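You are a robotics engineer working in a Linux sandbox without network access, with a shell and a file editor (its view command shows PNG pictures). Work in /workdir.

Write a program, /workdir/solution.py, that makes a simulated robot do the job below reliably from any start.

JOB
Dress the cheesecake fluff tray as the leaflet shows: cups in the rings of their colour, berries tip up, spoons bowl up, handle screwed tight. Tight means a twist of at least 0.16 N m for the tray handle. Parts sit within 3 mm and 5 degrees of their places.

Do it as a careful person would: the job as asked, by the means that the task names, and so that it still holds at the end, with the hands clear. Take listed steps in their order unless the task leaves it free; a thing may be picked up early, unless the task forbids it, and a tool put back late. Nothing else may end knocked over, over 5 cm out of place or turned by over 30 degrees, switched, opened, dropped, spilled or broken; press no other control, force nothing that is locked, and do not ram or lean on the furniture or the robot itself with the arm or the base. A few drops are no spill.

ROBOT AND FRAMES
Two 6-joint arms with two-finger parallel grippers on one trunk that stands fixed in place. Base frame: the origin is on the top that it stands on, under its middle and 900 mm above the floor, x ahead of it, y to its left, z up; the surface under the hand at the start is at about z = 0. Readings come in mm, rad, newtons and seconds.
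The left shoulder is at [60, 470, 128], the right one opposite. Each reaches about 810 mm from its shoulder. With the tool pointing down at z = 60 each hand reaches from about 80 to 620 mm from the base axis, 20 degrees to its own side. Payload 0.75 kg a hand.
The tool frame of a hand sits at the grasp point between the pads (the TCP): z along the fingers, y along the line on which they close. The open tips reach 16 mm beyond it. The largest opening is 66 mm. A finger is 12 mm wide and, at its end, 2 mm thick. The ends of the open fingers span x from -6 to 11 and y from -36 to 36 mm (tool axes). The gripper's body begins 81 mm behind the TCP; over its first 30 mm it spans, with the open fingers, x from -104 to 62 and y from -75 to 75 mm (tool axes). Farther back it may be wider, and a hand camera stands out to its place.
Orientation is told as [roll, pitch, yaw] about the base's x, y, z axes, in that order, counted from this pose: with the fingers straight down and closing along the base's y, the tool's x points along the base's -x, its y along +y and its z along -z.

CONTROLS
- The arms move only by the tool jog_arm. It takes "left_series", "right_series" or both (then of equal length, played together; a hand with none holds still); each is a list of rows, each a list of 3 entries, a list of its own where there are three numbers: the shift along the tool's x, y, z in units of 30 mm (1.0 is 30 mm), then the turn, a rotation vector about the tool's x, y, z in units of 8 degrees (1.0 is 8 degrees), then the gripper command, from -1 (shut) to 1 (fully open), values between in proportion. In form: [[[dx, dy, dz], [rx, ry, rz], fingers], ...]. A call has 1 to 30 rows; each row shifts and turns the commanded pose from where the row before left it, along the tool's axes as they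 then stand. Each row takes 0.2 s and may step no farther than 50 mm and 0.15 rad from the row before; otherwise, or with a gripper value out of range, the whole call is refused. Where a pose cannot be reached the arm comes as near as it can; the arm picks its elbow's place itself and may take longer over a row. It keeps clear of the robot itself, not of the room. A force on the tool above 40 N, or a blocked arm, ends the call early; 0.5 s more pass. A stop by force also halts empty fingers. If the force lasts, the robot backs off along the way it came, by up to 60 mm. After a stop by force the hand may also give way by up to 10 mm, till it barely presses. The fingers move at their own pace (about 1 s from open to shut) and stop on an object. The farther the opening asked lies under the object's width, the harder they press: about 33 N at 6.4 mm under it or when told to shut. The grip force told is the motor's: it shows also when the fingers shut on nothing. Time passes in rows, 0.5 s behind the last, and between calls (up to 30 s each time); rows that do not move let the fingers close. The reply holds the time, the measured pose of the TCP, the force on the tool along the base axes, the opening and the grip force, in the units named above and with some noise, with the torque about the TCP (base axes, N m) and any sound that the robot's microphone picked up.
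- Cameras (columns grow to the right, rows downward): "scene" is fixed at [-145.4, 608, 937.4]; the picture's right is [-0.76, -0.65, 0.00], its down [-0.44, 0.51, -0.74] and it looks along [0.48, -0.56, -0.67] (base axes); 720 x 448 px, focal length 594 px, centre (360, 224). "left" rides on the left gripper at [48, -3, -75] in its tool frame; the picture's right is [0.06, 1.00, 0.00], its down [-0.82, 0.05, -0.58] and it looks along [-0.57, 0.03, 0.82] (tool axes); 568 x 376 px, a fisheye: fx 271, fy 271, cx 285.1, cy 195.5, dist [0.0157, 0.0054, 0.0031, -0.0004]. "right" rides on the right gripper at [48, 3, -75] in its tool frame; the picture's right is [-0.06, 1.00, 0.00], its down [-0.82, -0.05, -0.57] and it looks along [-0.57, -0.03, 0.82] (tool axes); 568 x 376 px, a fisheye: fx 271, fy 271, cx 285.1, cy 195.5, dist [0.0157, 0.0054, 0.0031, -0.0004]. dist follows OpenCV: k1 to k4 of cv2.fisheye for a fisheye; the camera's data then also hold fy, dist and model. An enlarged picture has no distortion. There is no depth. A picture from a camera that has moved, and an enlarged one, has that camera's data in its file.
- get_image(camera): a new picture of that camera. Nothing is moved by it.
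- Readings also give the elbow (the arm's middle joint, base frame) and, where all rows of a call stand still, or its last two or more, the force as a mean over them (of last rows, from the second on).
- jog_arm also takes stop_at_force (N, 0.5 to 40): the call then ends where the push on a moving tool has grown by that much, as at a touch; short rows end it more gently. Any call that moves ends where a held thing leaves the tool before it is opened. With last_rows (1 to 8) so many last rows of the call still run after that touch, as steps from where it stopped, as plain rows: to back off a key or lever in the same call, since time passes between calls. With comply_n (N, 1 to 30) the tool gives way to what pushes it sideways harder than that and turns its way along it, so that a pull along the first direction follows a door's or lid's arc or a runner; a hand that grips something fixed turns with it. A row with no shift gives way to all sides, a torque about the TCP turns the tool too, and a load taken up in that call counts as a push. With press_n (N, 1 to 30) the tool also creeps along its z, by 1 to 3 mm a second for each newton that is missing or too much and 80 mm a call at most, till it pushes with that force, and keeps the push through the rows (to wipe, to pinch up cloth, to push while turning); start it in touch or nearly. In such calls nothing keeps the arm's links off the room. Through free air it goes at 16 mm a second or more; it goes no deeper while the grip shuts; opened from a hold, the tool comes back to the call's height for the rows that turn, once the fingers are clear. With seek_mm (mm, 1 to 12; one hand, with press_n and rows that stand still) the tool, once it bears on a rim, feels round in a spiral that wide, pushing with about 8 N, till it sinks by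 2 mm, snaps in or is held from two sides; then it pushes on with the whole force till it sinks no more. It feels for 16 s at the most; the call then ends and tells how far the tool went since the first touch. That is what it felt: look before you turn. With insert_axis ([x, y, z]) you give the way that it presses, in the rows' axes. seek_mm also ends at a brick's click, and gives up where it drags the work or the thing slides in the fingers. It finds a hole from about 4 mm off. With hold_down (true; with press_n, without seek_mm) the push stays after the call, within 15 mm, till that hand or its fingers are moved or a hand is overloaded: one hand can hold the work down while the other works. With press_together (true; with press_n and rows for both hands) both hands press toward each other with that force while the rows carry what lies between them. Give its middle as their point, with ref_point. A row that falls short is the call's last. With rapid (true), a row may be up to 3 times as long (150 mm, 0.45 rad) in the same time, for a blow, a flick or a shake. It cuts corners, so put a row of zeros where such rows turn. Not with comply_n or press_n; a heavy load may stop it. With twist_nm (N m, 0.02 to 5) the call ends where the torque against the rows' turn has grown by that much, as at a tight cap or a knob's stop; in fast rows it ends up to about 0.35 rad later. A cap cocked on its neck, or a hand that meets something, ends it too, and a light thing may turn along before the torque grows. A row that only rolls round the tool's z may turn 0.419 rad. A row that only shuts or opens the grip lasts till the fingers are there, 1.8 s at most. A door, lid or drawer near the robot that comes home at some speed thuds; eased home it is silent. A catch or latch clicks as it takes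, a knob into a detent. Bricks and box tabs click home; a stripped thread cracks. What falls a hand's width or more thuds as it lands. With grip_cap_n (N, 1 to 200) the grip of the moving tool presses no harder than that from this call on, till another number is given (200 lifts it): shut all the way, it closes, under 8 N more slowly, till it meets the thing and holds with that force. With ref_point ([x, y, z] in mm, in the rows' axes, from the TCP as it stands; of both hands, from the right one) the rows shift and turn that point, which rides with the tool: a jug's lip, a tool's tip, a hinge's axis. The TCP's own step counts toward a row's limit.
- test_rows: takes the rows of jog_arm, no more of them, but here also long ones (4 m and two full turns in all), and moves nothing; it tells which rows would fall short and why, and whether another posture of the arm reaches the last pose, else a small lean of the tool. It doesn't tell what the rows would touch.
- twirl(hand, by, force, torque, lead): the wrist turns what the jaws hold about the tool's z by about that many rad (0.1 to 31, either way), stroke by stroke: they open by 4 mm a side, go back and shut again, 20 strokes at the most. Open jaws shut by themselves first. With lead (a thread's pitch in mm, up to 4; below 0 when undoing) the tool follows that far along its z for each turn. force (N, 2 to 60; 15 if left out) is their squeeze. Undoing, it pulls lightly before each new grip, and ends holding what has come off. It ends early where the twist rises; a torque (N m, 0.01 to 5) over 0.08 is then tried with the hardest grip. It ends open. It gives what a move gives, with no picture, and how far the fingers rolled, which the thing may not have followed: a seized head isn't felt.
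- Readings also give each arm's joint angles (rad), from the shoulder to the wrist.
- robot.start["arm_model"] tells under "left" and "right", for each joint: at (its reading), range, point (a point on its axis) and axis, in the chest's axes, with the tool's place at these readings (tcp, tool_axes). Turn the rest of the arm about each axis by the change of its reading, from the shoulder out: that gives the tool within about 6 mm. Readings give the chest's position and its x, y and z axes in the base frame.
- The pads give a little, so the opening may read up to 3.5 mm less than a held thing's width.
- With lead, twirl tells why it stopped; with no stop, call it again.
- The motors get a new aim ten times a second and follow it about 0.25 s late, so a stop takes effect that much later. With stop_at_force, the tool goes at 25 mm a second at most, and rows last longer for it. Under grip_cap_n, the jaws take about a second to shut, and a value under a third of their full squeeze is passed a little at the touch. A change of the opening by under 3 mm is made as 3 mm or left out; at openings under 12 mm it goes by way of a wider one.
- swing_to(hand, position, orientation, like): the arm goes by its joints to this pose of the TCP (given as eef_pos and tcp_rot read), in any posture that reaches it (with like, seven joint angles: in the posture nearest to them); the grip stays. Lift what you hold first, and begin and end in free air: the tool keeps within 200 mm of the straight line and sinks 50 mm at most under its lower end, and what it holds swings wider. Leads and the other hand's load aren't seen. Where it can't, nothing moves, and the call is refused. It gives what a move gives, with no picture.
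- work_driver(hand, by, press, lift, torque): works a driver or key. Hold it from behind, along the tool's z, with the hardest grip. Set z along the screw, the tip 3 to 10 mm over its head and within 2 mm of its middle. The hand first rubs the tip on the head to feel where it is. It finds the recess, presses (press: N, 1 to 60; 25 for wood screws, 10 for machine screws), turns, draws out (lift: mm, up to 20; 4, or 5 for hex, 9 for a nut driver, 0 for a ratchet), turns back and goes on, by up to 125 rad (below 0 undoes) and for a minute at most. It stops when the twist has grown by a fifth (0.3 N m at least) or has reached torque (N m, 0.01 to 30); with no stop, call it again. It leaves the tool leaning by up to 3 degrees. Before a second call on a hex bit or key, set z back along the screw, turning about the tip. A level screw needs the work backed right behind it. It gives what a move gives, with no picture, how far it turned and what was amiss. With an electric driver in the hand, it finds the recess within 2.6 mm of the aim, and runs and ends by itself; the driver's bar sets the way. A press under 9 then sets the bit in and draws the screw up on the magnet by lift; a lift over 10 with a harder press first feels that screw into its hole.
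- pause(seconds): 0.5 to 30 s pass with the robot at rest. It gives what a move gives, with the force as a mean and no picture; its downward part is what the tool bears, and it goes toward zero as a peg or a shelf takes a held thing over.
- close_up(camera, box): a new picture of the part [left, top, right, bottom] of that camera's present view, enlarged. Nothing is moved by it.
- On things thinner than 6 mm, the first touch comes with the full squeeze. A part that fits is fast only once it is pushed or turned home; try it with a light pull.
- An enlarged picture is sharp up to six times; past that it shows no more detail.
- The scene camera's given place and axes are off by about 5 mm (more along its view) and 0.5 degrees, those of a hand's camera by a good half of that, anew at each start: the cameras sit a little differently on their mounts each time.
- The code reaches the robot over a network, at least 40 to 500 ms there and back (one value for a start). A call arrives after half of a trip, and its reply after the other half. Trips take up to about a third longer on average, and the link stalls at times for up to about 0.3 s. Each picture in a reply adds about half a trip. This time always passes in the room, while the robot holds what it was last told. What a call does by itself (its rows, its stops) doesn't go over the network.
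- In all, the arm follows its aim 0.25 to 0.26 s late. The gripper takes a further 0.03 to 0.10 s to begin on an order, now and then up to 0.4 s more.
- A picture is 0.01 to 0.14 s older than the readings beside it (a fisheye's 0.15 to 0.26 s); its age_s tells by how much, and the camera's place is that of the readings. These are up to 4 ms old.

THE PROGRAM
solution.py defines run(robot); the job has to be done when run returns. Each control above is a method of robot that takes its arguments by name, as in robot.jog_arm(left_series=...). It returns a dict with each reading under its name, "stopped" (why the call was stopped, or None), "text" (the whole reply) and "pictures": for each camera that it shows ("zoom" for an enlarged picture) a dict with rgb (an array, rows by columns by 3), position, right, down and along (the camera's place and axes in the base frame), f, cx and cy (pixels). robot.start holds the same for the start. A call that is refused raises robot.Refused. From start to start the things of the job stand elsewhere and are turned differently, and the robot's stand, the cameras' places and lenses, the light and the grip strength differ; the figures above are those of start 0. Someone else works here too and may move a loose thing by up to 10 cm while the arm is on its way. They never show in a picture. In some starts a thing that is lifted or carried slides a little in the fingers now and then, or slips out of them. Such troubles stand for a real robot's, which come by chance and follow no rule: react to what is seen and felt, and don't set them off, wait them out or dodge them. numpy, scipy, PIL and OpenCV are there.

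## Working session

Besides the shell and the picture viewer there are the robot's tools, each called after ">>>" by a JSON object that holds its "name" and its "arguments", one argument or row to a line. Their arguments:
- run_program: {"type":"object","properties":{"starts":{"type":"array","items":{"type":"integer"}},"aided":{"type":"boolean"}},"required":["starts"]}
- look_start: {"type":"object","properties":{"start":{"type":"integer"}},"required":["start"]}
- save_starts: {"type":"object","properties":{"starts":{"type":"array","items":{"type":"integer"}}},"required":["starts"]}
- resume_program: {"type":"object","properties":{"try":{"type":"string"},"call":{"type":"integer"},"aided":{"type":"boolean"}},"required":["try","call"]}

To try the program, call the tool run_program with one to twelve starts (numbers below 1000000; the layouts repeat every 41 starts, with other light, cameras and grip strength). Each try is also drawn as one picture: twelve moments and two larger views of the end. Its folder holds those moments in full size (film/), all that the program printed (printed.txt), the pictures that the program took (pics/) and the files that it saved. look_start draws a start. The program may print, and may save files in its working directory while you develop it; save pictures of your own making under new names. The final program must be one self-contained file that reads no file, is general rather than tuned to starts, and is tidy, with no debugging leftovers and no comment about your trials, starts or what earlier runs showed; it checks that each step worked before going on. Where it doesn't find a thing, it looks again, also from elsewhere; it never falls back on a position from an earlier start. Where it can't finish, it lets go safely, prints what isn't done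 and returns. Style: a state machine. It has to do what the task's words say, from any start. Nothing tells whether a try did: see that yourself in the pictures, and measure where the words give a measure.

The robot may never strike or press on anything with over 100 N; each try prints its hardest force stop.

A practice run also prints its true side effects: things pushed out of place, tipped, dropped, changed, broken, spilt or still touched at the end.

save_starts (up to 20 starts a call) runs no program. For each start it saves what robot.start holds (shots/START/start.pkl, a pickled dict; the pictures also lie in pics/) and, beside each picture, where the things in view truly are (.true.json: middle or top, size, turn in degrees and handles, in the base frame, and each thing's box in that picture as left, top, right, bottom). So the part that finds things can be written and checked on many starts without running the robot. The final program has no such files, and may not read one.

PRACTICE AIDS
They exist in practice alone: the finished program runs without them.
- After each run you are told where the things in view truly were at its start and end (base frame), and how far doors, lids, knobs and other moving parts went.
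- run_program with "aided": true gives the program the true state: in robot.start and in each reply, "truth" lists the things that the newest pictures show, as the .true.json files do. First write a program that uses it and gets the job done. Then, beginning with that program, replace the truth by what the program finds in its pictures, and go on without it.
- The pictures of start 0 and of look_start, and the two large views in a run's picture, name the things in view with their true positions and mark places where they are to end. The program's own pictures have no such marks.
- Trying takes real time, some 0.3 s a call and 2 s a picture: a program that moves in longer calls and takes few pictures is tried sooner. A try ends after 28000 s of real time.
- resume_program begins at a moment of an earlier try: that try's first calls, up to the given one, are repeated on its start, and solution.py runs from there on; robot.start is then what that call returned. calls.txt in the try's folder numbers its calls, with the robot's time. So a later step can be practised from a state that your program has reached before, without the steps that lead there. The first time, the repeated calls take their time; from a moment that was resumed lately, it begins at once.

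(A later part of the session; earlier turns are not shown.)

View /tmp/v.png

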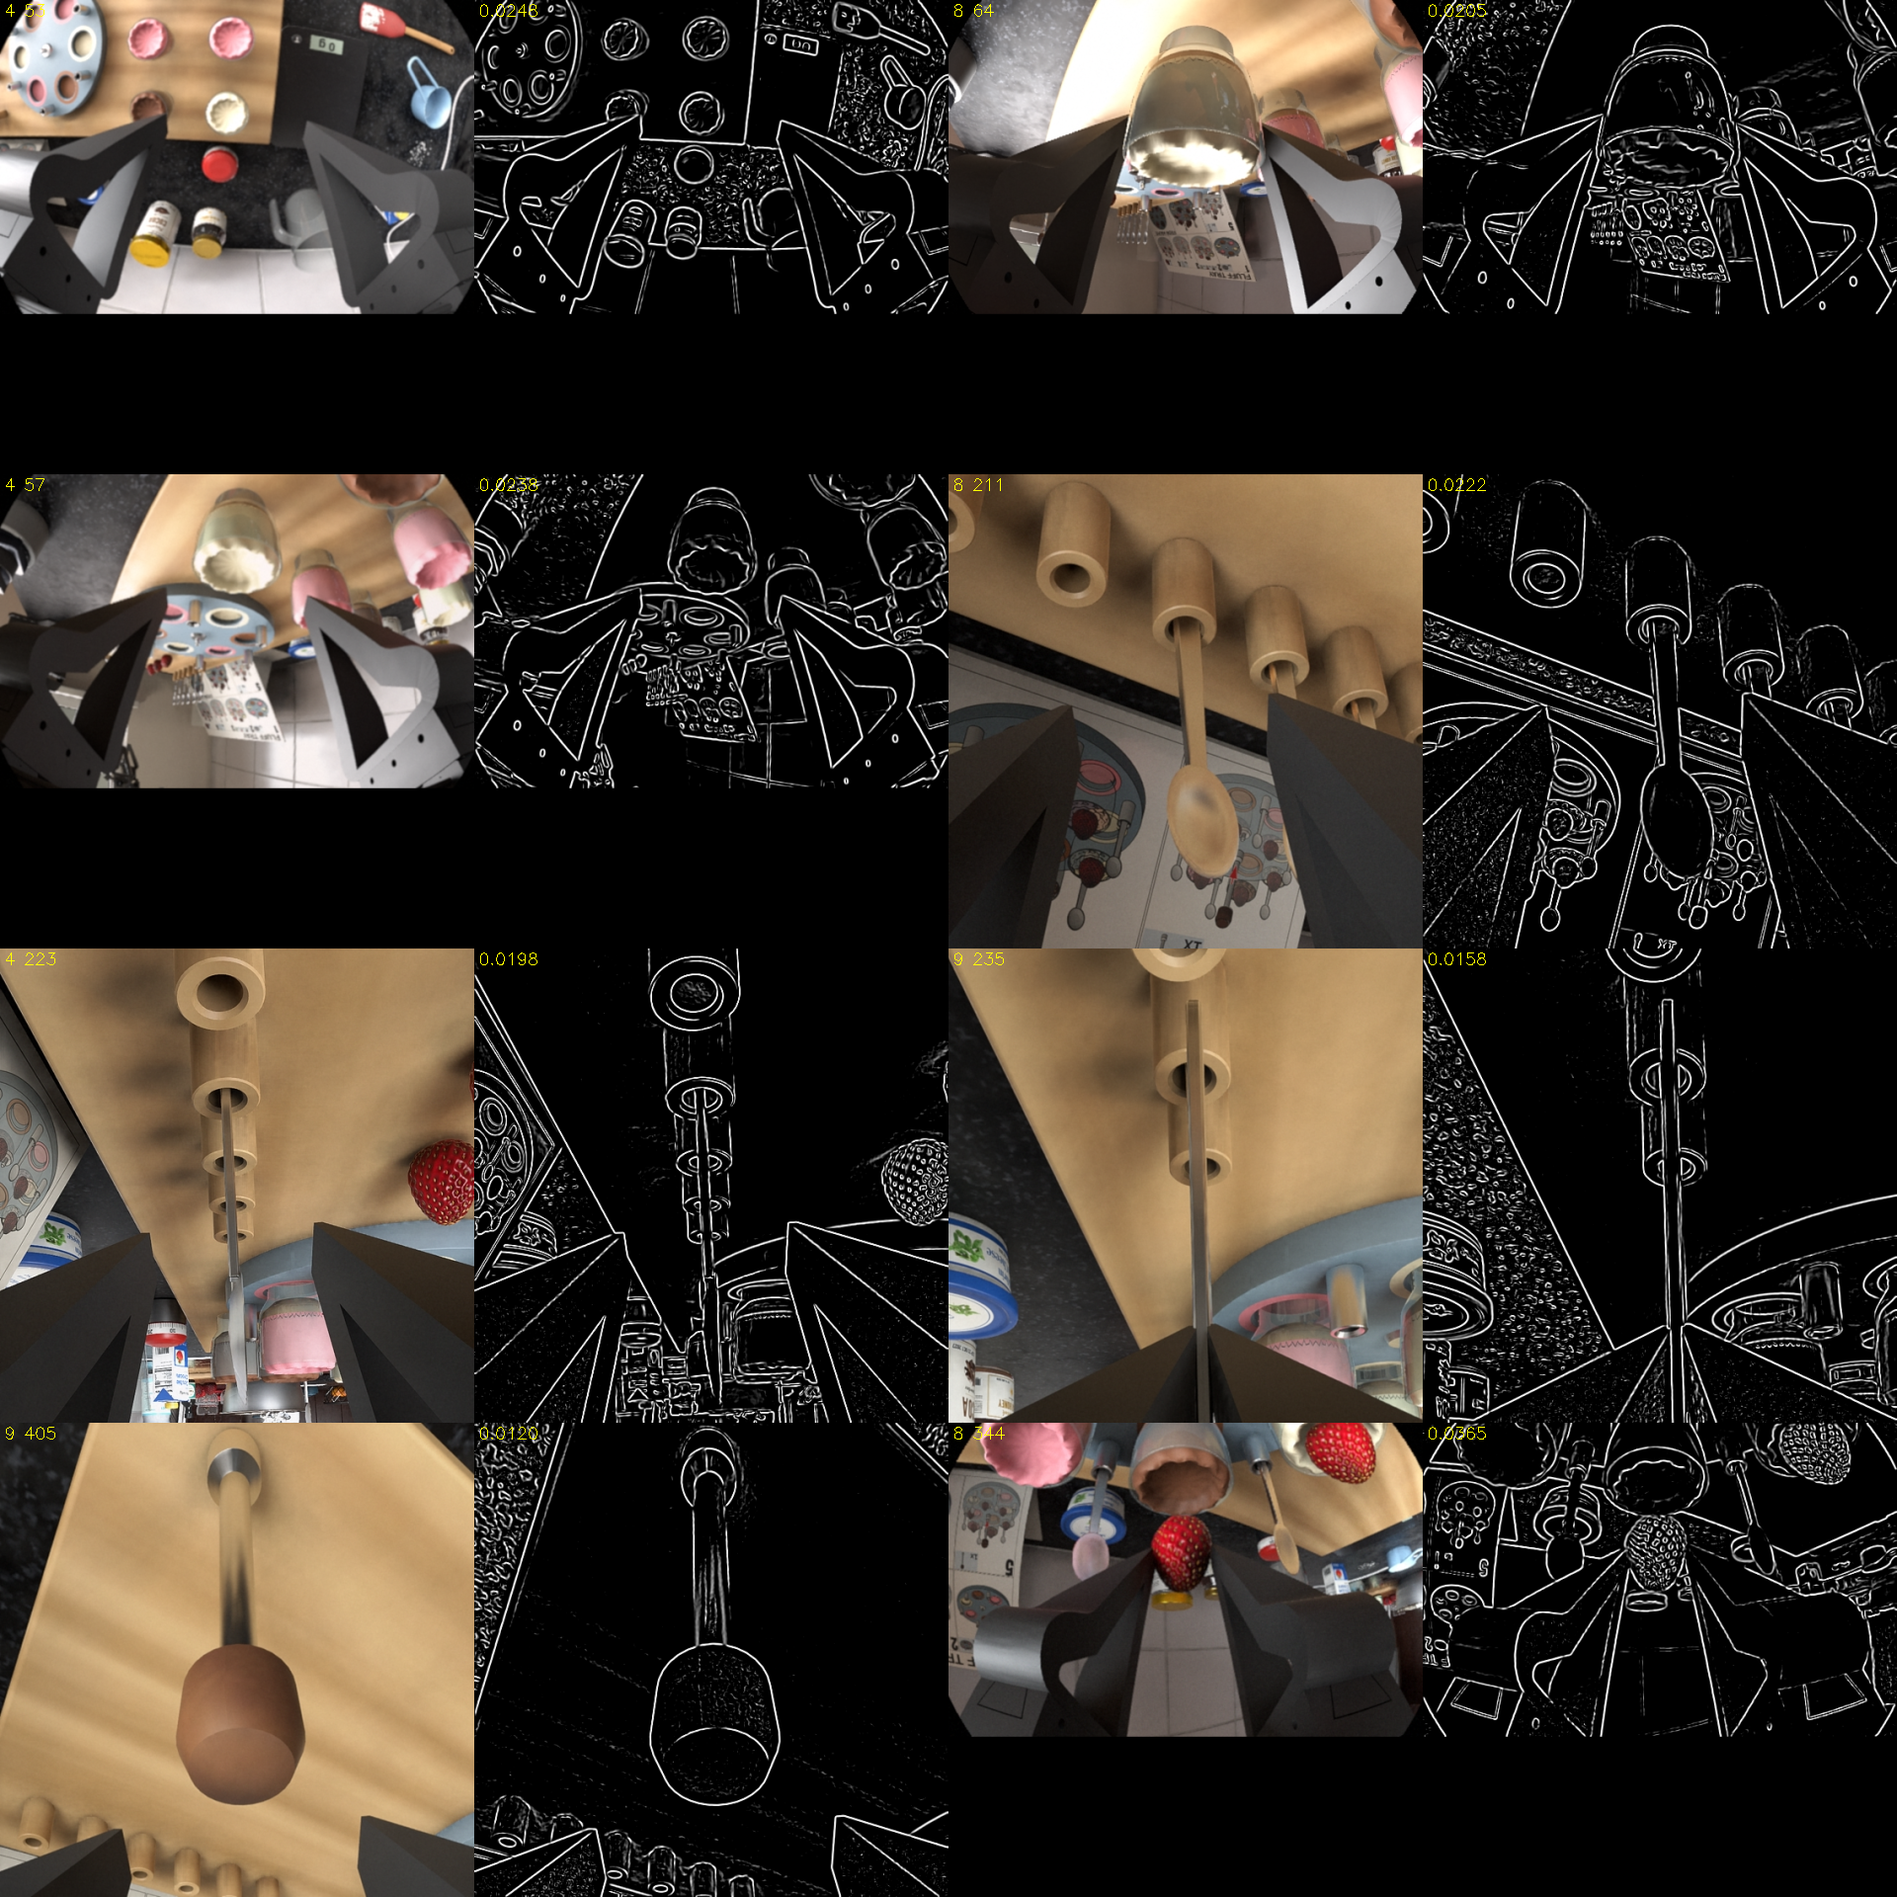

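```bash
cd /workdir && ls -la . src dev data && cat dev/build.sh dev/py.sh && cat src/10_geometry.py src/20_view.py
```

```text
.:
total 84
drwxr-xr-x  9 agent agent  4096 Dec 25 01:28 .
drwxr-xr-x 22 root  root   4096 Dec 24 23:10 ..
drwxr-xr-x  2 agent agent  4096 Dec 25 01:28 data
drwxr-xr-x  2 agent agent  4096 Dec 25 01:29 dev
drwxr-xr-x  2 agent agent  4096 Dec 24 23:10 pics
drwxr-xr-x 31 agent agent  4096 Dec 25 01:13 runs
drwxr-xr-x 33 agent agent  4096 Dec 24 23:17 shots
-rw-r--r--  1 agent agent 48757 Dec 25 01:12 solution.py
drwxr-xr-x  2 agent agent  4096 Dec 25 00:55 src
drwxr-xr-x  3 agent agent  4096 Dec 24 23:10 start0

data:
total 572560
drwxr-xr-x 2 agent agent      4096 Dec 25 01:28 .
drwxr-xr-x 9 agent agent      4096 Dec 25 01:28 ..
-rw-r--r-- 1 agent agent 111679052 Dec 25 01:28 019_start2.pkl
-rw-r--r-- 1 agent agent 116534698 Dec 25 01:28 019_start4.pkl
-rw-r--r-- 1 agent agent 116534749 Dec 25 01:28 019_start8.pkl
-rw-r--r-- 1 agent agent 116534744 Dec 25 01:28 019_start9.pkl
-rw-r--r-- 1 agent agent  15136413 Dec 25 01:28 020_start1.pkl
-rw-r--r-- 1 agent agent  16751618 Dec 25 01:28 020_start10.pkl
-rw-r--r-- 1 agent agent  14492423 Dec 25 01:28 020_start11.pkl
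-rw-r--r-- 1 agent agent  16751612 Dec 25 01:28 020_start3.pkl
-rw-r--r-- 1 agent agent  16751612 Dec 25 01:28 020_start4.pkl
-rw-r--r-- 1 agent agent  15136397 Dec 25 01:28 020_start5.pkl
-rw-r--r-- 1 agent agent  16107631 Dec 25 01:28 020_start6.pkl
-rw-r--r-- 1 agent agent  13848442 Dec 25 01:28 020_start7.pkl

dev:
total 78472
drwxr-xr-x 2 agent agent     4096 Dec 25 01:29 .
drwxr-xr-x 9 agent agent     4096 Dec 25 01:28 ..
-rw-r--r-- 1 agent agent      680 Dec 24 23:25 a1.py
-rw-r--r-- 1 agent agent      366 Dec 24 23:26 a2.py
-rw-r--r-- 1 agent agent     1799 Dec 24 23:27 a3.py
-rw-r--r-- 1 agent agent     1266 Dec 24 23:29 a4.py
-rw-r--r-- 1 agent agent      345 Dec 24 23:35 a5.py
-rw-r--r-- 1 agent agent      886 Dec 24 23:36 a6.py
-rw-r--r-- 1 agent agent     1573 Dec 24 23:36 a7.py
-rw-r--r-- 1 agent agent     2489 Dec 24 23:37 a8.py
-rw-r--r-- 1 agent agent      628 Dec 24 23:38 a9.py
-rw-r--r-- 1 agent agent     2224 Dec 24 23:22 base.py
-rwxr-xr-x 1 agent agent      235 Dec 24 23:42 build.sh
-rw-r--r-- 1 agent agent     2684 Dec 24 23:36 cal.py
-rw-r--r-- 1 agent agent     1801 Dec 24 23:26 cam.py
-rw-r--r-- 1 agent agent     1364 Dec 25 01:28 ds.py
-rw-r--r-- 1 agent agent      878 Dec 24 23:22 e1.py
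-rw-r--r-- 1 agent agent     1238 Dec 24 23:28 e2.py
-rw-r--r-- 1 agent agent     2642 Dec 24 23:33 e3.py
-rw-r--r-- 1 agent agent      618 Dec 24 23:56 f1.py
-rw-r--r-- 1 agent agent     1330 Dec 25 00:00 f2.py
-rw-r--r-- 1 agent agent     1136 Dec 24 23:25 kin.py
-rw-r--r-- 1 agent agent      676 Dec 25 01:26 kv.py
-rw-r--r-- 1 agent agent      668 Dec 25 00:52 lv.py
-rwxr-xr-x 1 agent agent      116 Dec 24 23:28 mk.sh
-rw-r--r-- 1 agent agent      406 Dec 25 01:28 mkds.py
-rw-r--r-- 1 agent agent      809 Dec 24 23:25 mont.py
-rw-r--r-- 1 agent agent    12097 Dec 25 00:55 o1.py
-rw-r--r-- 1 agent agent    13343 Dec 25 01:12 o2.py
-rw-r--r-- 1 agent agent     4031 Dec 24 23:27 pnp.py
-rw-r--r-- 1 agent agent 24910175 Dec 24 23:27 pnp_006_start0.pkl
-rw-r--r-- 1 agent agent 25013005 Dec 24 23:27 pnp_006_start2.pkl
-rw-r--r-- 1 agent agent 15573146 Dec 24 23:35 pnp_008_start0.pkl
-rwxr-xr-x 1 agent agent      170 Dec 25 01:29 py.sh
-rw-r--r-- 1 agent agent      272 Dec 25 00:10 r4.py
-rw-r--r-- 1 agent agent      288 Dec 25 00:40 r5.py
-rw-r--r-- 1 agent agent    38310 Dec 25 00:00 s009.py
-rw-r--r-- 1 agent agent     1227 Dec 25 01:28 sl.py
-rw-r--r-- 1 agent agent    33726 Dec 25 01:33 sol.py
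-rw-r--r-- 1 agent agent      933 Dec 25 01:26 sp.py
-rw-r--r-- 1 agent agent     1335 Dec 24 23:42 t1.py
-rw-r--r-- 1 agent agent      649 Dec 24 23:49 t2.py
-rw-r--r-- 1 agent agent     1688 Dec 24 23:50 tap.py
-rw-r--r-- 1 agent agent      852 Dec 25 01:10 tl.py
-rw-r--r-- 1 agent agent     4835 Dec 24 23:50 x1.py
-rw-r--r-- 1 agent agent      509 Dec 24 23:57 x2.py
-rw-r--r-- 1 agent agent     6824 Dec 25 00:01 x3.py
-rw-r--r-- 1 agent agent     6704 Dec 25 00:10 x3b.py
-rw-r--r-- 1 agent agent     3544 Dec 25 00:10 x4.py
-rw-r--r-- 1 agent agent     1433 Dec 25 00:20 x5.py
-rw-r--r-- 1 agent agent     1795 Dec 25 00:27 x6.py
-rw-r--r-- 1 agent agent     2674 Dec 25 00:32 x7.py
-rw-r--r-- 1 agent agent      818 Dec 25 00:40 x8.py
-rw-r--r-- 1 agent agent 14542385 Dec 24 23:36 z8.pkl

src:
total 52
drwxr-xr-x 2 agent agent  4096 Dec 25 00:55 .
drwxr-xr-x 9 agent agent  4096 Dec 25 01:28 ..
-rw-r--r-- 1 agent agent  2285 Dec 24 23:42 10_geometry.py
-rw-r--r-- 1 agent agent  5815 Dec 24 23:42 20_view.py
-rw-r--r-- 1 agent agent 14742 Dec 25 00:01 30_arm.py
-rw-r--r-- 1 agent agent  5817 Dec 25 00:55 40_tray.py
-rw-r--r-- 1 agent agent  5067 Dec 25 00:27 50_room.py
#!/bin/bash
# build.sh [extra files]  -> solution.py ; also dev/sol.py (library without extras)
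cd /workdir; cat src/[0-9]*.py > dev/sol.py; cat src/[0-9]*.py "$@" > solution.py; python3 -m py_compile solution.py && rm -rf __pycache__
#!/bin/bash
# py.sh script : run with dev on the path, library rebuilt
cd /workdir; cat src/[0-9]*.py > dev/sol.py; PYTHONPATH=/workdir/dev:$PYTHONPATH exec python3 "$@"
import cv2
import numpy as np
from scipy.ndimage import gaussian_filter1d
from scipy.spatial.transform import Rotation

UP = np.array([0.0, 0.0, 1.0])
HAND_DOWN = np.diag([-1.0, 1.0, -1.0])


class Trouble(Exception):
    """A step did not work and cannot be put right where it stands."""


# ---------------------------------------------------------------- geometry

def rot(vector):
    return cv2.Rodrigues(np.asarray(vector, float))[0]


def rotvec(matrix):
    return Rotation.from_matrix(matrix).as_rotvec()


def frame(position, rotation=None):
    pose = np.eye(4)
    pose[:3, 3] = position
    if rotation is not None:
        pose[:3, :3] = rotation
    return pose


def invert(pose):
    return frame(-pose[:3, :3].T @ pose[:3, 3], pose[:3, :3].T)


def apply(pose, points):
    return np.asarray(points, float) @ pose[:3, :3].T + pose[:3, 3]


def nudge(pose, twist):
    """The pose shifted by twist[:3] and turned about its own origin by twist[3:]."""
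    return frame(pose[:3, 3] + twist[:3], rot(twist[3:]) @ pose[:3, :3])


def shifted(pose, by):
    return frame(pose[:3, 3] + by, pose[:3, :3])


def difference(pose, origin):
    """The twist that nudges origin into pose."""
    return np.r_[pose[:3, 3] - origin[:3, 3], rotvec(pose[:3, :3] @ origin[:3, :3].T)]


def unit(vectors):
    return vectors / (np.linalg.norm(vectors, axis=-1, keepdims=True) + 1e-12)


def heading(angle):
    return np.stack([np.cos(angle), np.sin(angle), np.zeros_like(angle)], -1)


def bearing(vector):
    return np.arctan2(vector[1], vector[0])


def wrap(angle):
    return (angle + np.pi) % (2 * np.pi) - np.pi


def span(a, b):
    """Distance in plan."""
    return float(np.hypot(a[0] - b[0], a[1] - b[1]))


def around(count):
    return heading(np.arange(count) * 2 * np.pi / count)


def hand_rotation(azimuth, tilt):
    """Fingers leaning by tilt from straight down toward azimuth, closing level."""
    return rot(UP * azimuth) @ rot([0.0, -tilt, 0.0]) @ HAND_DOWN


def orthonormal(columns):
    u, _, vt = np.linalg.svd(np.array(columns, float).T)
    return u @ vt


def lever(offset):
    """Maps a twist about a point to the same twist about a point offset from it."""
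    matrix = np.eye(6)
    matrix[:3, 3:] = np.cross(np.eye(3), offset).T
    return matrix


# ---------------------------------------------------------------- pictures

def camera_frame(picture):
    return frame(picture["position"], orthonormal([picture["right"], picture["down"], picture["along"]]))


class View:
    """A picture together with the pose of the camera that took it."""

    def __init__(self, picture, pose):
        self.rgb = np.asarray(picture["rgb"], np.float32)
        self.pose = pose
        self.focal = picture["f"]
        self.centre = np.array([picture["cx"], picture["cy"]]) - 0.5
        self.fisheye = np.array(picture["dist"]) if picture.get("model") == "fisheye" else None
        self.size = np.array(self.rgb.shape[1::-1])

    @property
    def eye(self):
        return self.pose[:3, 3]

    def _stretch(self, angle):
        return 1 + np.polyval(np.r_[self.fisheye[::-1], 0.0], angle ** 2)

    def project(self, points):
        local = (np.asarray(points, float) - self.eye) @ self.pose[:3, :3]
        if self.fisheye is None:
            return local[..., :2] / np.maximum(local[..., 2:], 1e-3) * self.focal + self.centre
        radius = np.hypot(local[..., 0], local[..., 1]) + 1e-9
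        angle = np.minimum(np.arctan2(radius, local[..., 2]), 1.8)
        return local[..., :2] * (angle * self._stretch(angle) / radius * self.focal)[..., None] + self.centre

    def ray(self, pixels):
        flat = (np.asarray(pixels, float) - self.centre) / self.focal
        radius = np.linalg.norm(flat, axis=-1, keepdims=True) + 1e-9
        angle = np.arctan(radius)
        if self.fisheye is not None:
            for _ in range(6):
                angle = radius / self._stretch(angle)
        return np.concatenate([flat * np.sin(angle) / radius, np.cos(angle)], -1) @ self.pose[:3, :3].T

    def hit(self, pixels, height):
        ray = self.ray(pixels)
        return self.eye + ray * ((height - self.eye[2]) / np.minimum(ray[..., 2:], -1e-3))

    def contains(self, pixels, margin=4):
        inside = np.all((pixels >= margin) & (pixels <= self.size - 1 - margin), -1)
        if self.fisheye is not None:
            inside &= np.linalg.norm(pixels - self.centre, axis=-1) < 1.06 * self.focal
        return inside

    def colours(self, pixels, image=None):
        image = self.rgb if image is None else image
        grid = np.asarray(pixels, np.float32).reshape(-1, pixels.shape[-2], 2)
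        values = cv2.remap(image, grid, None, cv2.INTER_LINEAR, borderMode=cv2.BORDER_REPLICATE)
        return values.reshape(pixels.shape[:-1] + image.shape[2:])

    def scale(self, point):
        """Pixels per millimetre at a point."""
        return self.focal / np.linalg.norm(point - self.eye)


class Profiles:
    """The colours of a picture along short lines across a model's curves."""

    STEP = 0.5
    PAD = 8

    def __init__(self, view, points, tangents, outward, reach):
        self.points = points
        self.origin = view.project(points)
        along = unit(view.project(points + 0.1 * tangents) - self.origin)
        self.normal = np.stack([along[:, 1], -along[:, 0]], 1)
        side = np.sum((view.project(points + 0.1 * outward) - self.origin) * self.normal, 1)
        self.normal *= np.where(side < 0, -1.0, 1.0)[:, None]
        steps = int(np.ceil(reach / self.STEP)) + self.PAD
        self.offsets = np.arange(-steps, steps + 1) * self.STEP
        line = self.origin[:, None] + self.offsets[:, None] * self.normal[:, None]
        self.rgb = sum(view.colours(line + k * along[:, None]) for k in (-1, 0, 1)) / 3
        self.in_view = view.contains(self.origin, 6)
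        self.taper = np.exp(-0.3 * (self.offsets / reach) ** 2)
        self.taper[:self.PAD] = self.taper[-self.PAD:] = 0

    def slope(self, values):
        """How much the values rise outward across an edge."""
        return gaussian_filter1d(values, 2, axis=1, order=1) * 5

    def best(self, strength):
        """The strongest edge of each line: its pixel, its strength, the colours inside and outside."""
        rows = np.arange(len(strength))
        index = np.clip((strength * self.taper).argmax(1), self.PAD, len(self.offsets) - 1 - self.PAD)
        near = self.rgb[rows[:, None], index[:, None] + np.arange(-5, 6)]
        inside, outside = near[:, 0], near[:, -1]
        step = outside - inside
        share = np.einsum("nkc,nc->nk", near - inside[:, None], step) / (np.sum(step ** 2, 1)[:, None] + 1e-6)
        shift = np.clip(5.5 - np.clip(share, -0.3, 1.3).sum(1), -2.5, 2.5) * self.STEP
        pixels = self.origin + (self.offsets[index] + shift)[:, None] * self.normal
        return pixels, strength[rows, index], inside, outside


def align(view, pose, points, pixels, normals, spread, prior):
    """Moves a rigid model, about the origin of pose, till its points fall on the edges found for them.

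    prior holds the expected size of each part of the twist. Gives the new pose, the
    misfit of each point in pixels and the information matrix of the twist.
    """
    local = apply(invert(pose), points)
    start, stiffness = pose, np.diag(1 / np.asarray(prior, float) ** 2)
    for _ in range(8):
        world = apply(pose, local)
        seen = view.project(world)
        misfit = np.sum((pixels - seen) * normals, 1)
        gradient = np.stack([np.sum((view.project(world + 0.01 * axis) - seen) * normals, 1) / 0.01
                             for axis in np.eye(3)], 1)
        jacobian = np.hstack([gradient, np.cross(world - pose[:3, 3], gradient)])
        weighted = jacobian.T / (spread ** 2 + misfit ** 2)
        information = weighted @ jacobian
        pull = weighted @ misfit - stiffness @ difference(pose, start)
        pose = nudge(pose, np.linalg.solve(information + stiffness, pull))
    return pose, misfit, information


def warmth(rgb):
    return np.log((rgb[..., 0] + 12) / (rgb[..., 2] + 12))
```

```bash
cd /workdir && cat src/30_arm.py src/40_tray.py
```

```text
# ---------------------------------------------------------------- the arms

PINCH = np.array([3.7, 0.0, 13.0])     # where the fingertips bear on a thing, tool frame
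FULL_OPENING = 65.9
WRIST_TO_TCP = 200.0


class Chain:
    """An arm as its motors see it, and the errors by which the real arm differs from that."""

    # joint zeros, base shift and turn, camera shift and turn, bending under the hand's weight
    EXPECTED = np.r_[0.02, 0.01, 0.015, 0.05, 0.04, 0.04, 15, 15, 8, 0.008, 0.008, 0.1,
                     2.5, 2.5, 2.5, 0.005, 0.005, 0.005, 1e-6, 0.002, 0.003, 0.006, 0.006, 1e-6]

    def __init__(self, start, side):
        model = start["arm_model"][side]
        self.driven = [i for i, axis in enumerate(model["axis"]) if np.any(axis)]
        chest = np.array(start[side + "_eef_pos"]) - model["tcp"]
        self.rest = np.array(model["at"])[self.driven]
        self.limits = np.array(model["range"])[self.driven]
        self.points = np.array(model["point"])[self.driven] + chest
        self.axes = unit(np.array(model["axis"])[self.driven])
        self.tool = frame(model["tcp"] + chest, orthonormal(model["tool_axes"]))
        self.mount = invert(read_pose(start, side)) @ camera_frame(start["pictures"][side])
        self.length = np.linalg.norm(np.diff(self.points[[1, 2, 4]], axis=0), axis=1).sum()
        self.errors = np.zeros(len(self.EXPECTED))

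    def nominal(self, angles):
        """Tool pose, Jacobian and joint places for these joint angles."""
        pose, axes, points = np.eye(4), np.empty((6, 3)), np.empty((6, 3))
        for i in range(6):
            axes[i], points[i] = pose[:3, :3] @ self.axes[i], apply(pose, self.points[i])
            turn = rot(self.axes[i] * (angles[i] - self.rest[i]))
            pose = pose @ frame(self.points[i] - turn @ self.points[i], turn)
        pose = pose @ self.tool
        return pose, np.vstack([np.cross(axes, pose[:3, 3] - points).T, axes.T]), points

    def weight_torques(self, angles):
        pose, jacobian, _ = self.nominal(angles)
        return -0.01 * (lever(-125 * pose[:3, 2]) @ jacobian)[2]

    def real(self, angles):
        """As nominal, for the arm with its errors."""
        bent = angles + self.errors[:6] + self.errors[18:] * self.weight_torques(angles)
        pose, jacobian, points = self.nominal(bent)
        base = nudge(frame(self.points[1]), self.errors[6:12]) @ frame(-self.points[1])
        return base @ pose, np.kron(np.eye(2), base[:3, :3]) @ jacobian, apply(base, points)

    @property
    def shoulder(self):
        return self.points[1] + self.errors[6:9]

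    def strain(self, pose):
        """How far the arm has to stretch for a tool pose; 1 is as far as it can."""
        return np.linalg.norm(apply(pose, [0, 0, -WRIST_TO_TCP]) - self.shoulder) / (self.length - 6)

    def real_mount(self):
        return nudge(self.mount, self.errors[12:18])

    def solve(self, target, angles, model):
        """The joint angles near these at which the model has the target pose, or None."""
        for _ in range(40):
            pose, jacobian, _ = model(angles)
            step = np.linalg.solve(jacobian, difference(target, pose))
            largest = np.abs(step).max()
            angles = angles + step * min(1.0, 0.25 / (largest + 1e-12))
            if largest < 2e-4:
                return angles
        return None

    def calibrate(self, sightings, fingers):
        """Fits the errors to camera poses seen at known joint angles and to the camera's pose on the tool.

        Gives how far each sighting lies from the fit, in its own standard deviations.
        """
        trust = np.ones(len(sightings))
        for _ in range(6):
            normal = np.diag(1 / self.EXPECTED ** 2)
            pull = -normal @ self.errors
            misfits = []
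            for (angles, seen, information), share in zip(sightings, trust):
                tool, jacobian, _ = self.real(angles)
                camera = tool @ self.real_mount()
                joints = lever(camera[:3, 3] - tool[:3, 3]) @ jacobian
                effect = np.hstack([joints, lever(camera[:3, 3] - self.shoulder), np.kron(np.eye(2), tool[:3, :3]),
                                    joints * self.weight_torques(angles)])
                misfit = difference(seen, camera)
                misfits.append(np.sqrt(misfit @ information @ misfit / 6))
                normal = normal + share * effect.T @ information @ effect
                pull = pull + share * effect.T @ information @ misfit
            if fingers is not None:
                normal[12:18, 12:18] += fingers[1]
                pull[12:18] += fingers[1] @ difference(fingers[0], self.real_mount())
            self.errors = self.errors + np.linalg.solve(normal, pull)
            misfits = np.array(misfits)
            trust = 1 / (1 + (misfits / max(3.0, 2 * np.median(misfits))) ** 2)
        return misfits


def read_pose(reply, side):
    rotation = Rotation.from_euler("xyz", reply[side + "_tcp_rot"]).as_matrix() @ HAND_DOWN
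    return frame(reply[side + "_eef_pos"], rotation)


class Friction:
    """How far each joint trails its command, learnt from the moves made.

    The state holds, six values each: the offset of the commanded pose, the dead bands, their
    growth with the load, the sag under the load, and a part that drifts as the joints turn.
    """

    OFFSET = np.r_[4.0, 4.0, 4.0, 0.01, 0.01, 0.01]

    def __init__(self, chain):
        self.chain, self.origin = chain, chain.tool[:3, 3]
        self.state = np.r_[np.zeros(6), 0.0027, 0.005, 0.009, 0.003, 0.004, 0.003, 0, 0.003, 0, 0, 0, 0,
                           0, -0.005, -0.003, 0, 0, 0, np.zeros(6)]
        self.doubt = np.diag(np.r_[self.OFFSET, 0.3 * self.state[6:12], 0, 0.001, 0, 0, 0, 0,
                                   0, 0.003, 0.002, 0.003, 0.003, 0, np.full(6, 0.002)] ** 2)

    def _terms(self, angles, side):
        pose, jacobian, _ = self.chain.nominal(angles)
        load = self.chain.weight_torques(angles)
        return np.hstack([np.linalg.solve(jacobian, lever(pose[:3, 3] - self.origin)), np.diag(side),
                          np.diag(side * np.abs(load)), np.diag(load), np.eye(6)])

    def lag(self, angles, side):
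        return self._terms(angles, side) @ self.state

    def side(self, angles, lag):
        """Where in its dead band each joint lies, from -1 to 1."""
        middle = self.lag(angles, np.zeros(6))
        return np.clip((lag - middle) / (self.lag(angles, np.ones(6)) - middle), -1, 1)

    def forget_offset(self, origin):
        self.origin = origin
        self.state[:6] = self.doubt[:6] = self.doubt[:, :6] = 0
        self.doubt[:6, :6] = np.diag(self.OFFSET ** 2)

    def learn(self, angles, lag, side, travel):
        keep = np.r_[np.ones(24), np.full(6, np.exp(-0.02 - 3 * np.abs(travel).max()))]
        self.state *= keep
        self.doubt = self.doubt * np.outer(keep, keep) + np.diag(1 - keep ** 2) * 0.003 ** 2
        for row, seen, way, far in zip(self._terms(angles, side), lag, side, travel):
            if abs(way) > 0.99 and abs(far) > 0.0015:
                surprise = seen - row @ self.state
                noise = 0.0025 ** 2 + 0.15 * surprise ** 2
                gain = self.doubt @ row / (row @ self.doubt @ row + noise)
                self.state += gain * surprise
                self.doubt -= np.outer(gain, row @ self.doubt)
        self.state[6:18] = np.maximum(self.state[6:18], np.r_[np.full(6, 0.001), np.zeros(6)])


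class Arm:
    """Moves one hand to real poses and takes its pictures."""

    def __init__(self, robot, side):
        self.robot, self.side = robot, side
        self.chain = Chain(robot.start, side)
        self.friction = Friction(self.chain)
        self.lens = View(robot.start["pictures"][side], np.eye(4))
        self.sightings, self.fingers = [], None
        self.grip = 1.0
        self.angles = self.chain.rest
        self.read(robot.start)
        self.command = self.angles.copy()

    def read(self, reply):
        self.reply = reply
        rough = np.array(reply[self.side + "_joint angles"])[self.chain.driven]
        self._locate(read_pose(reply, self.side), rough)
        self.opening = reply[self.side + "_width"]

    def _locate(self, pose, rough):
        exact = self.chain.solve(pose, rough, self.chain.nominal)
        self.angles = exact if exact is not None and np.abs(exact - rough).max() < 0.05 else rough

    @property
    def pose(self):
        return self.chain.real(self.angles)[0]

    def _view(self, picture):
        self._locate(camera_frame(picture) @ invert(self.chain.mount), self.angles)
        view = View(picture, self.pose @ self.chain.real_mount())
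        view.arm, view.angles, view.hand, view.opening = self, self.angles, self.pose, self.opening
        return view

    def look(self):
        return self._view(self.robot.get_image(camera=self.side)["pictures"][self.side])

    def look_at(self, points, margin=12):
        """An enlarged picture of what lies round these points."""
        self.lens.pose = self.pose @ self.chain.real_mount()
        pixels = self.lens.project(np.atleast_2d(points))
        half = np.clip(np.ptp(pixels, axis=0).max() / 2 + margin, 45, self.lens.size.min() / 2 - 1)
        middle = np.clip((pixels.min(0) + pixels.max(0)) / 2, half, self.lens.size - half)
        box = [int(v) for v in np.r_[middle - half, middle + half]]
        return self._view(self.robot.close_up(camera=self.side, box=box)["pictures"]["zoom"])

    def trace(self, poses, stride=25.0, angles=None):
        """Joint angles along straight lines through the poses, easing off at the end; None if out of reach."""
        angles = self.angles if angles is None else angles
        here, path = self.chain.real(angles)[0], []
        for goal in poses:
            change = difference(goal, here)
            length = max(np.linalg.norm(change[:3]), 250 * np.linalg.norm(change[3:]), 1e-6)
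            marks = list(np.linspace(0, 1, int(np.ceil(length / stride)) + 1)[1:])
            if goal is poses[-1] and length / len(marks) > 6:
                marks.insert(-1, 1 - 0.3 / len(marks))
            for mark in marks:
                angles = self.chain.solve(nudge(here, change * mark), angles, self.chain.real)
                if angles is None or not self.within_limits(angles):
                    return None
                path.append(angles)
            here = goal
        return path

    def within_limits(self, angles):
        low, high = self.chain.limits.T
        points = self.chain.nominal(angles)[2]
        bend = np.cross(points[2] - points[1], points[4] - points[2]) @ np.cross(UP, points[4] - points[1])
        stretch = np.linalg.norm(points[4] - points[1])
        return np.all((angles > low + 0.04) & (angles < high - 0.04)) and bend > 0 and stretch < self.chain.length - 3

    def _rows(self, commands):
        """Rows for jog_arm, and the joint command that each ends at."""
        rows, ends, last = [], [], self.command
        for command in commands:
            here = self.chain.nominal(last)[0]
            change = difference(self.chain.nominal(command)[0], here)
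            parts = int(max(np.linalg.norm(change[:3]) / 45, np.linalg.norm(change[3:]) / 0.135)) + 1
            for part in range(1, parts + 1):
                ends.append(last + (command - last) * part / parts)
                there = self.chain.nominal(ends[-1])[0]
                step = invert(here) @ there
                rows.append([(step[:3, 3] / 30).tolist(), (np.degrees(rotvec(step[:3, :3])) / 8).tolist(), self.grip])
                here = there
            last = command
        return rows, ends

    def _jog(self, rows, **options):
        self.read(self.robot.jog_arm(**{self.side + "_series": rows}, **options))
        return self.reply["stopped"]

    def follow(self, path, **options):
        """Runs along the joint path with each joint's lag added. Gives why it was stopped, or None."""
        start = previous = self.angles
        side = self.friction.side(start, self.command - start)
        commands, turned = [], start.copy()
        for angles in path:
            step = angles - previous
            turned = np.where(step * side < 0, previous, turned)
            side = np.clip(side + step / 0.0006, -1, 1)
            commands.append(angles + self.friction.lag(angles, side))
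            previous = angles
        rows, ends = self._rows(commands + commands[-1:])
        for first in range(0, len(rows), 30):
            stopped = self._jog(rows[first:first + 30], **options)
            if stopped:
                self.resume()
                return stopped
            self.command = ends[min(first + 30, len(rows)) - 1]
        self.lag_seen = (self.angles, self.command - self.angles, side, previous - turned)
        return None

    def resume(self):
        """Takes up the command anew after the robot has changed it."""
        self.command = self.angles.copy()
        self.friction.forget_offset(self.pose[:3, 3])

    def move(self, *poses, stride=25.0, free=True, **options):
        """Moves through the poses; free tells that nothing is touched on the way."""
        path = self.trace(poses, stride)
        if path is None:
            raise Trouble("the %s arm cannot reach a pose it needs" % self.side)
        stopped = self.follow(path, **options)
        if free and not stopped:
            self.friction.learn(*self.lag_seen)
        return stopped

    def miss(self, target, point=PINCH):
        """How far a point of the tool frame lies from where the target pose would put it."""
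        return apply(self.pose, point) - apply(target, point)

    def aimed(self, target, point=PINCH):
        """The pose that puts a point of the tool frame where the target does, and leaves a slight lean as it is."""
        lean = difference(self.pose, target)[3:]
        rotation = rot(lean * min(1.0, 0.012 / (np.linalg.norm(lean) + 1e-9))) @ target[:3, :3]
        return frame(apply(target, point) - rotation @ point, rotation)

    def settle(self, target, point=PINCH, within=(0.7, 0.7, 1.5), tries=6):
        """Corrects in small steps till the point of the tool frame is where the target pose puts it."""
        for attempt in range(tries):
            if np.linalg.norm(self.miss(target, point) / within) < 1 + 0.12 * attempt:
                break
            self.move(self.aimed(target, point))
        return np.linalg.norm(self.miss(target, point) / within)

    def set_opening(self, opening, force=200):
        self.grip = float(np.clip(2 * opening / FULL_OPENING - 1, -1, 1))
        rows = [[[0, 0, 0], [0, 0, 0], self.grip]] * 3
        return self._jog(rows, grip_cap_n=force)


# ---------------------------------------------------------------- the tray and the fingers in a picture

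BOARD = 64.0                # height of the board that everything stands on
DECK = BOARD + 18.0         # the tray's upper face
WELL_FLOOR = DECK - 9.0
SLEEVE_TOP = DECK + 28.0
TRAY_RADIUS, RING_RADIUS = 120.0, 29.0
WELLS = 80.0 * around(6)    # tray frame: origin on the deck, x through a vanilla ring
SLEEVES = 104.0 * around(12)[1::2]


def tray_outline():
    """Points of the rings' outer edges and of the deck's rim, with the way to the blue side."""
    spokes, rim = around(48), around(144)
    points = np.vstack([well + RING_RADIUS * spokes for well in WELLS] + [TRAY_RADIUS * rim])
    return points, np.vstack([spokes] * 6 + [-rim]), np.arange(len(points)) >= 6 * len(spokes)


def spot_tray(view):
    """The tray's rough pose from a plan view of the picture, or None."""
    cell, half = 3.0, 150
    ticks = np.arange(-half, half + 1) * cell
    middle = view.hit(view.centre, DECK)
    middle = view.eye + unit(middle - view.eye) * [1, 1, 0] * min(np.linalg.norm(middle - view.eye), 1500) * 0.8
    grid = np.stack(np.meshgrid(ticks + middle[0], ticks + middle[1], [DECK], indexing="ij"), -1)[:, :, 0]
    pixels = view.project(grid)
    plan = view.colours(pixels)
    lit = view.contains(pixels) & (plan.mean(-1) > 55)
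    blue = lit & (warmth(plan) < -0.06) & (warmth(plan) > -0.75)
    evidence = (blue * 1.0 - (lit & (warmth(plan) > 0))).astype(np.float32)
    offsets = np.stack(np.meshgrid(ticks[half - 45:half + 46], ticks[half - 45:half + 46], indexing="ij"), -1)
    best = (0.0, None)
    for angle in np.radians(np.arange(0, 60, 5)):
        wells = WELLS @ rot(UP * angle).T
        ring = np.linalg.norm(offsets[:, :, None] - wells[:, :2], axis=-1).min(-1) < RING_RADIUS
        pattern = np.where(ring, -1.2, np.where(np.linalg.norm(offsets, axis=-1) < TRAY_RADIUS, 1.0, -0.4))
        match = cv2.matchTemplate(evidence, pattern.astype(np.float32), cv2.TM_CCORR) / np.abs(pattern).sum()
        i, j = np.unravel_index(match.argmax(), match.shape)
        if match[i, j] > best[0]:
            best = (match[i, j], frame(grid[i + 45, j + 45], rot(UP * angle)))
    return best[1] if best[0] > 0.33 else None


def fit_tray(view, pose, reaches, prior, hidden=None):
    """Fits the tray's edges in a picture. Gives its pose, the information on that, and the share and count found."""
    points, blue_side, is_rim = tray_outline()
    for reach in reaches:
        world, outward = apply(pose, points), blue_side @ pose[:3, :3].T
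        lines = Profiles(view, world, np.cross(outward, UP), outward, reach)
        pixels, strength, warm, blue = lines.best(-lines.slope(warmth(lines.rgb)))
        expected = lines.in_view & ~(is_rim & (np.sum((world - view.eye) * outward, 1) > 0))
        if hidden is not None:
            expected &= ~hidden(view, world)
        found = (expected & (strength > 0.12) & (warmth(blue) < warmth(warm) - 0.15) & (warmth(blue) < 0.03)
                 & (blue.mean(1) > 45) & (warm.mean(1) > 40))
        if found.sum() < 20:
            return pose, np.zeros((6, 6)), 0.0, 0
        pose, misfit, information = align(view, pose, world[found], pixels[found], lines.normal[found],
                                          max(0.5, reach / 5), prior)
    good = int(np.sum(np.abs(misfit) < 0.8))
    return pose, information, good / expected.sum(), good


def finger_outline(opening):
    """The edges of the fingertips that the hand's camera sees: points, tangents and outward ways, tool frame."""
    parts = []
    for side in (-1, 1):
        y = side * opening / 2
        for corner, tangent, outward, steps in (
                ([-0.83, y, 15.3], [-0.363, side * 0.102, -1], [0, -side, 0], np.linspace(2, 30, 24)),
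                ([-0.83, y, 15.3], [1, 0, 0], [0, -side, 0], np.linspace(2, 8, 6)),
                ([9.23, y + side * 1.65, 15.3], [0.19, side * 0.467, -1], [1, 0, 0.3], np.linspace(2, 22, 24))):
            parts += [(np.array(corner) + step * np.array(tangent), tangent, outward) for step in steps]
    return [np.array(column, float) for column in zip(*parts)]


def fit_fingers(views, mount):
    """The camera's pose on the tool and the information on it, from pictures with the fingers open."""
    points, tangents, outward = finger_outline(views[0].opening)
    blend = View.__new__(View)
    blend.__dict__.update(views[0].__dict__, pose=mount, rgb=np.mean([view.rgb for view in views], 0))
    hand = frame(mount[:3, 3])
    local = points - mount[:3, 3]
    for reach in (18, 8, 3, 2):
        world = apply(hand, local)
        lines = Profiles(blend, world, tangents, outward, reach)
        pixels, strength, _, _ = lines.best(lines.slope(np.log(lines.rgb.mean(-1) + 25)))
        found = strength > 0.1
        hand, misfit, information = align(blend, hand, world[found], pixels[found], lines.normal[found],
                                          max(0.5, reach / 5), [4, 4, 4, 0.007, 0.007, 0.007])
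    if np.sum(np.abs(misfit) < 0.8) < 0.7 * len(points):
        return None
    return frame(mount[:3, 3]) @ invert(hand) @ mount, loosen(information, 0.15, 0.002)


def loosen(information, shift, turn):
    """The information left when an error of this size is added to a pose."""
    extra = np.diag([shift] * 3 + [turn] * 3) ** 2
    return np.linalg.solve(np.eye(6) + information @ extra, information)


def sighting(view, tray, seen, information):
    """Where the camera stood, given that the tray stands at one pose and was seen at another."""
    correction = tray @ invert(seen)
    camera = correction @ view.pose
    to_tray = np.kron(np.eye(2), correction[:3, :3].T) @ lever(tray[:3, 3] - camera[:3, 3])
    return view.angles, camera, to_tray.T @ loosen(information, 0.12, 0.0007) @ to_tray
```

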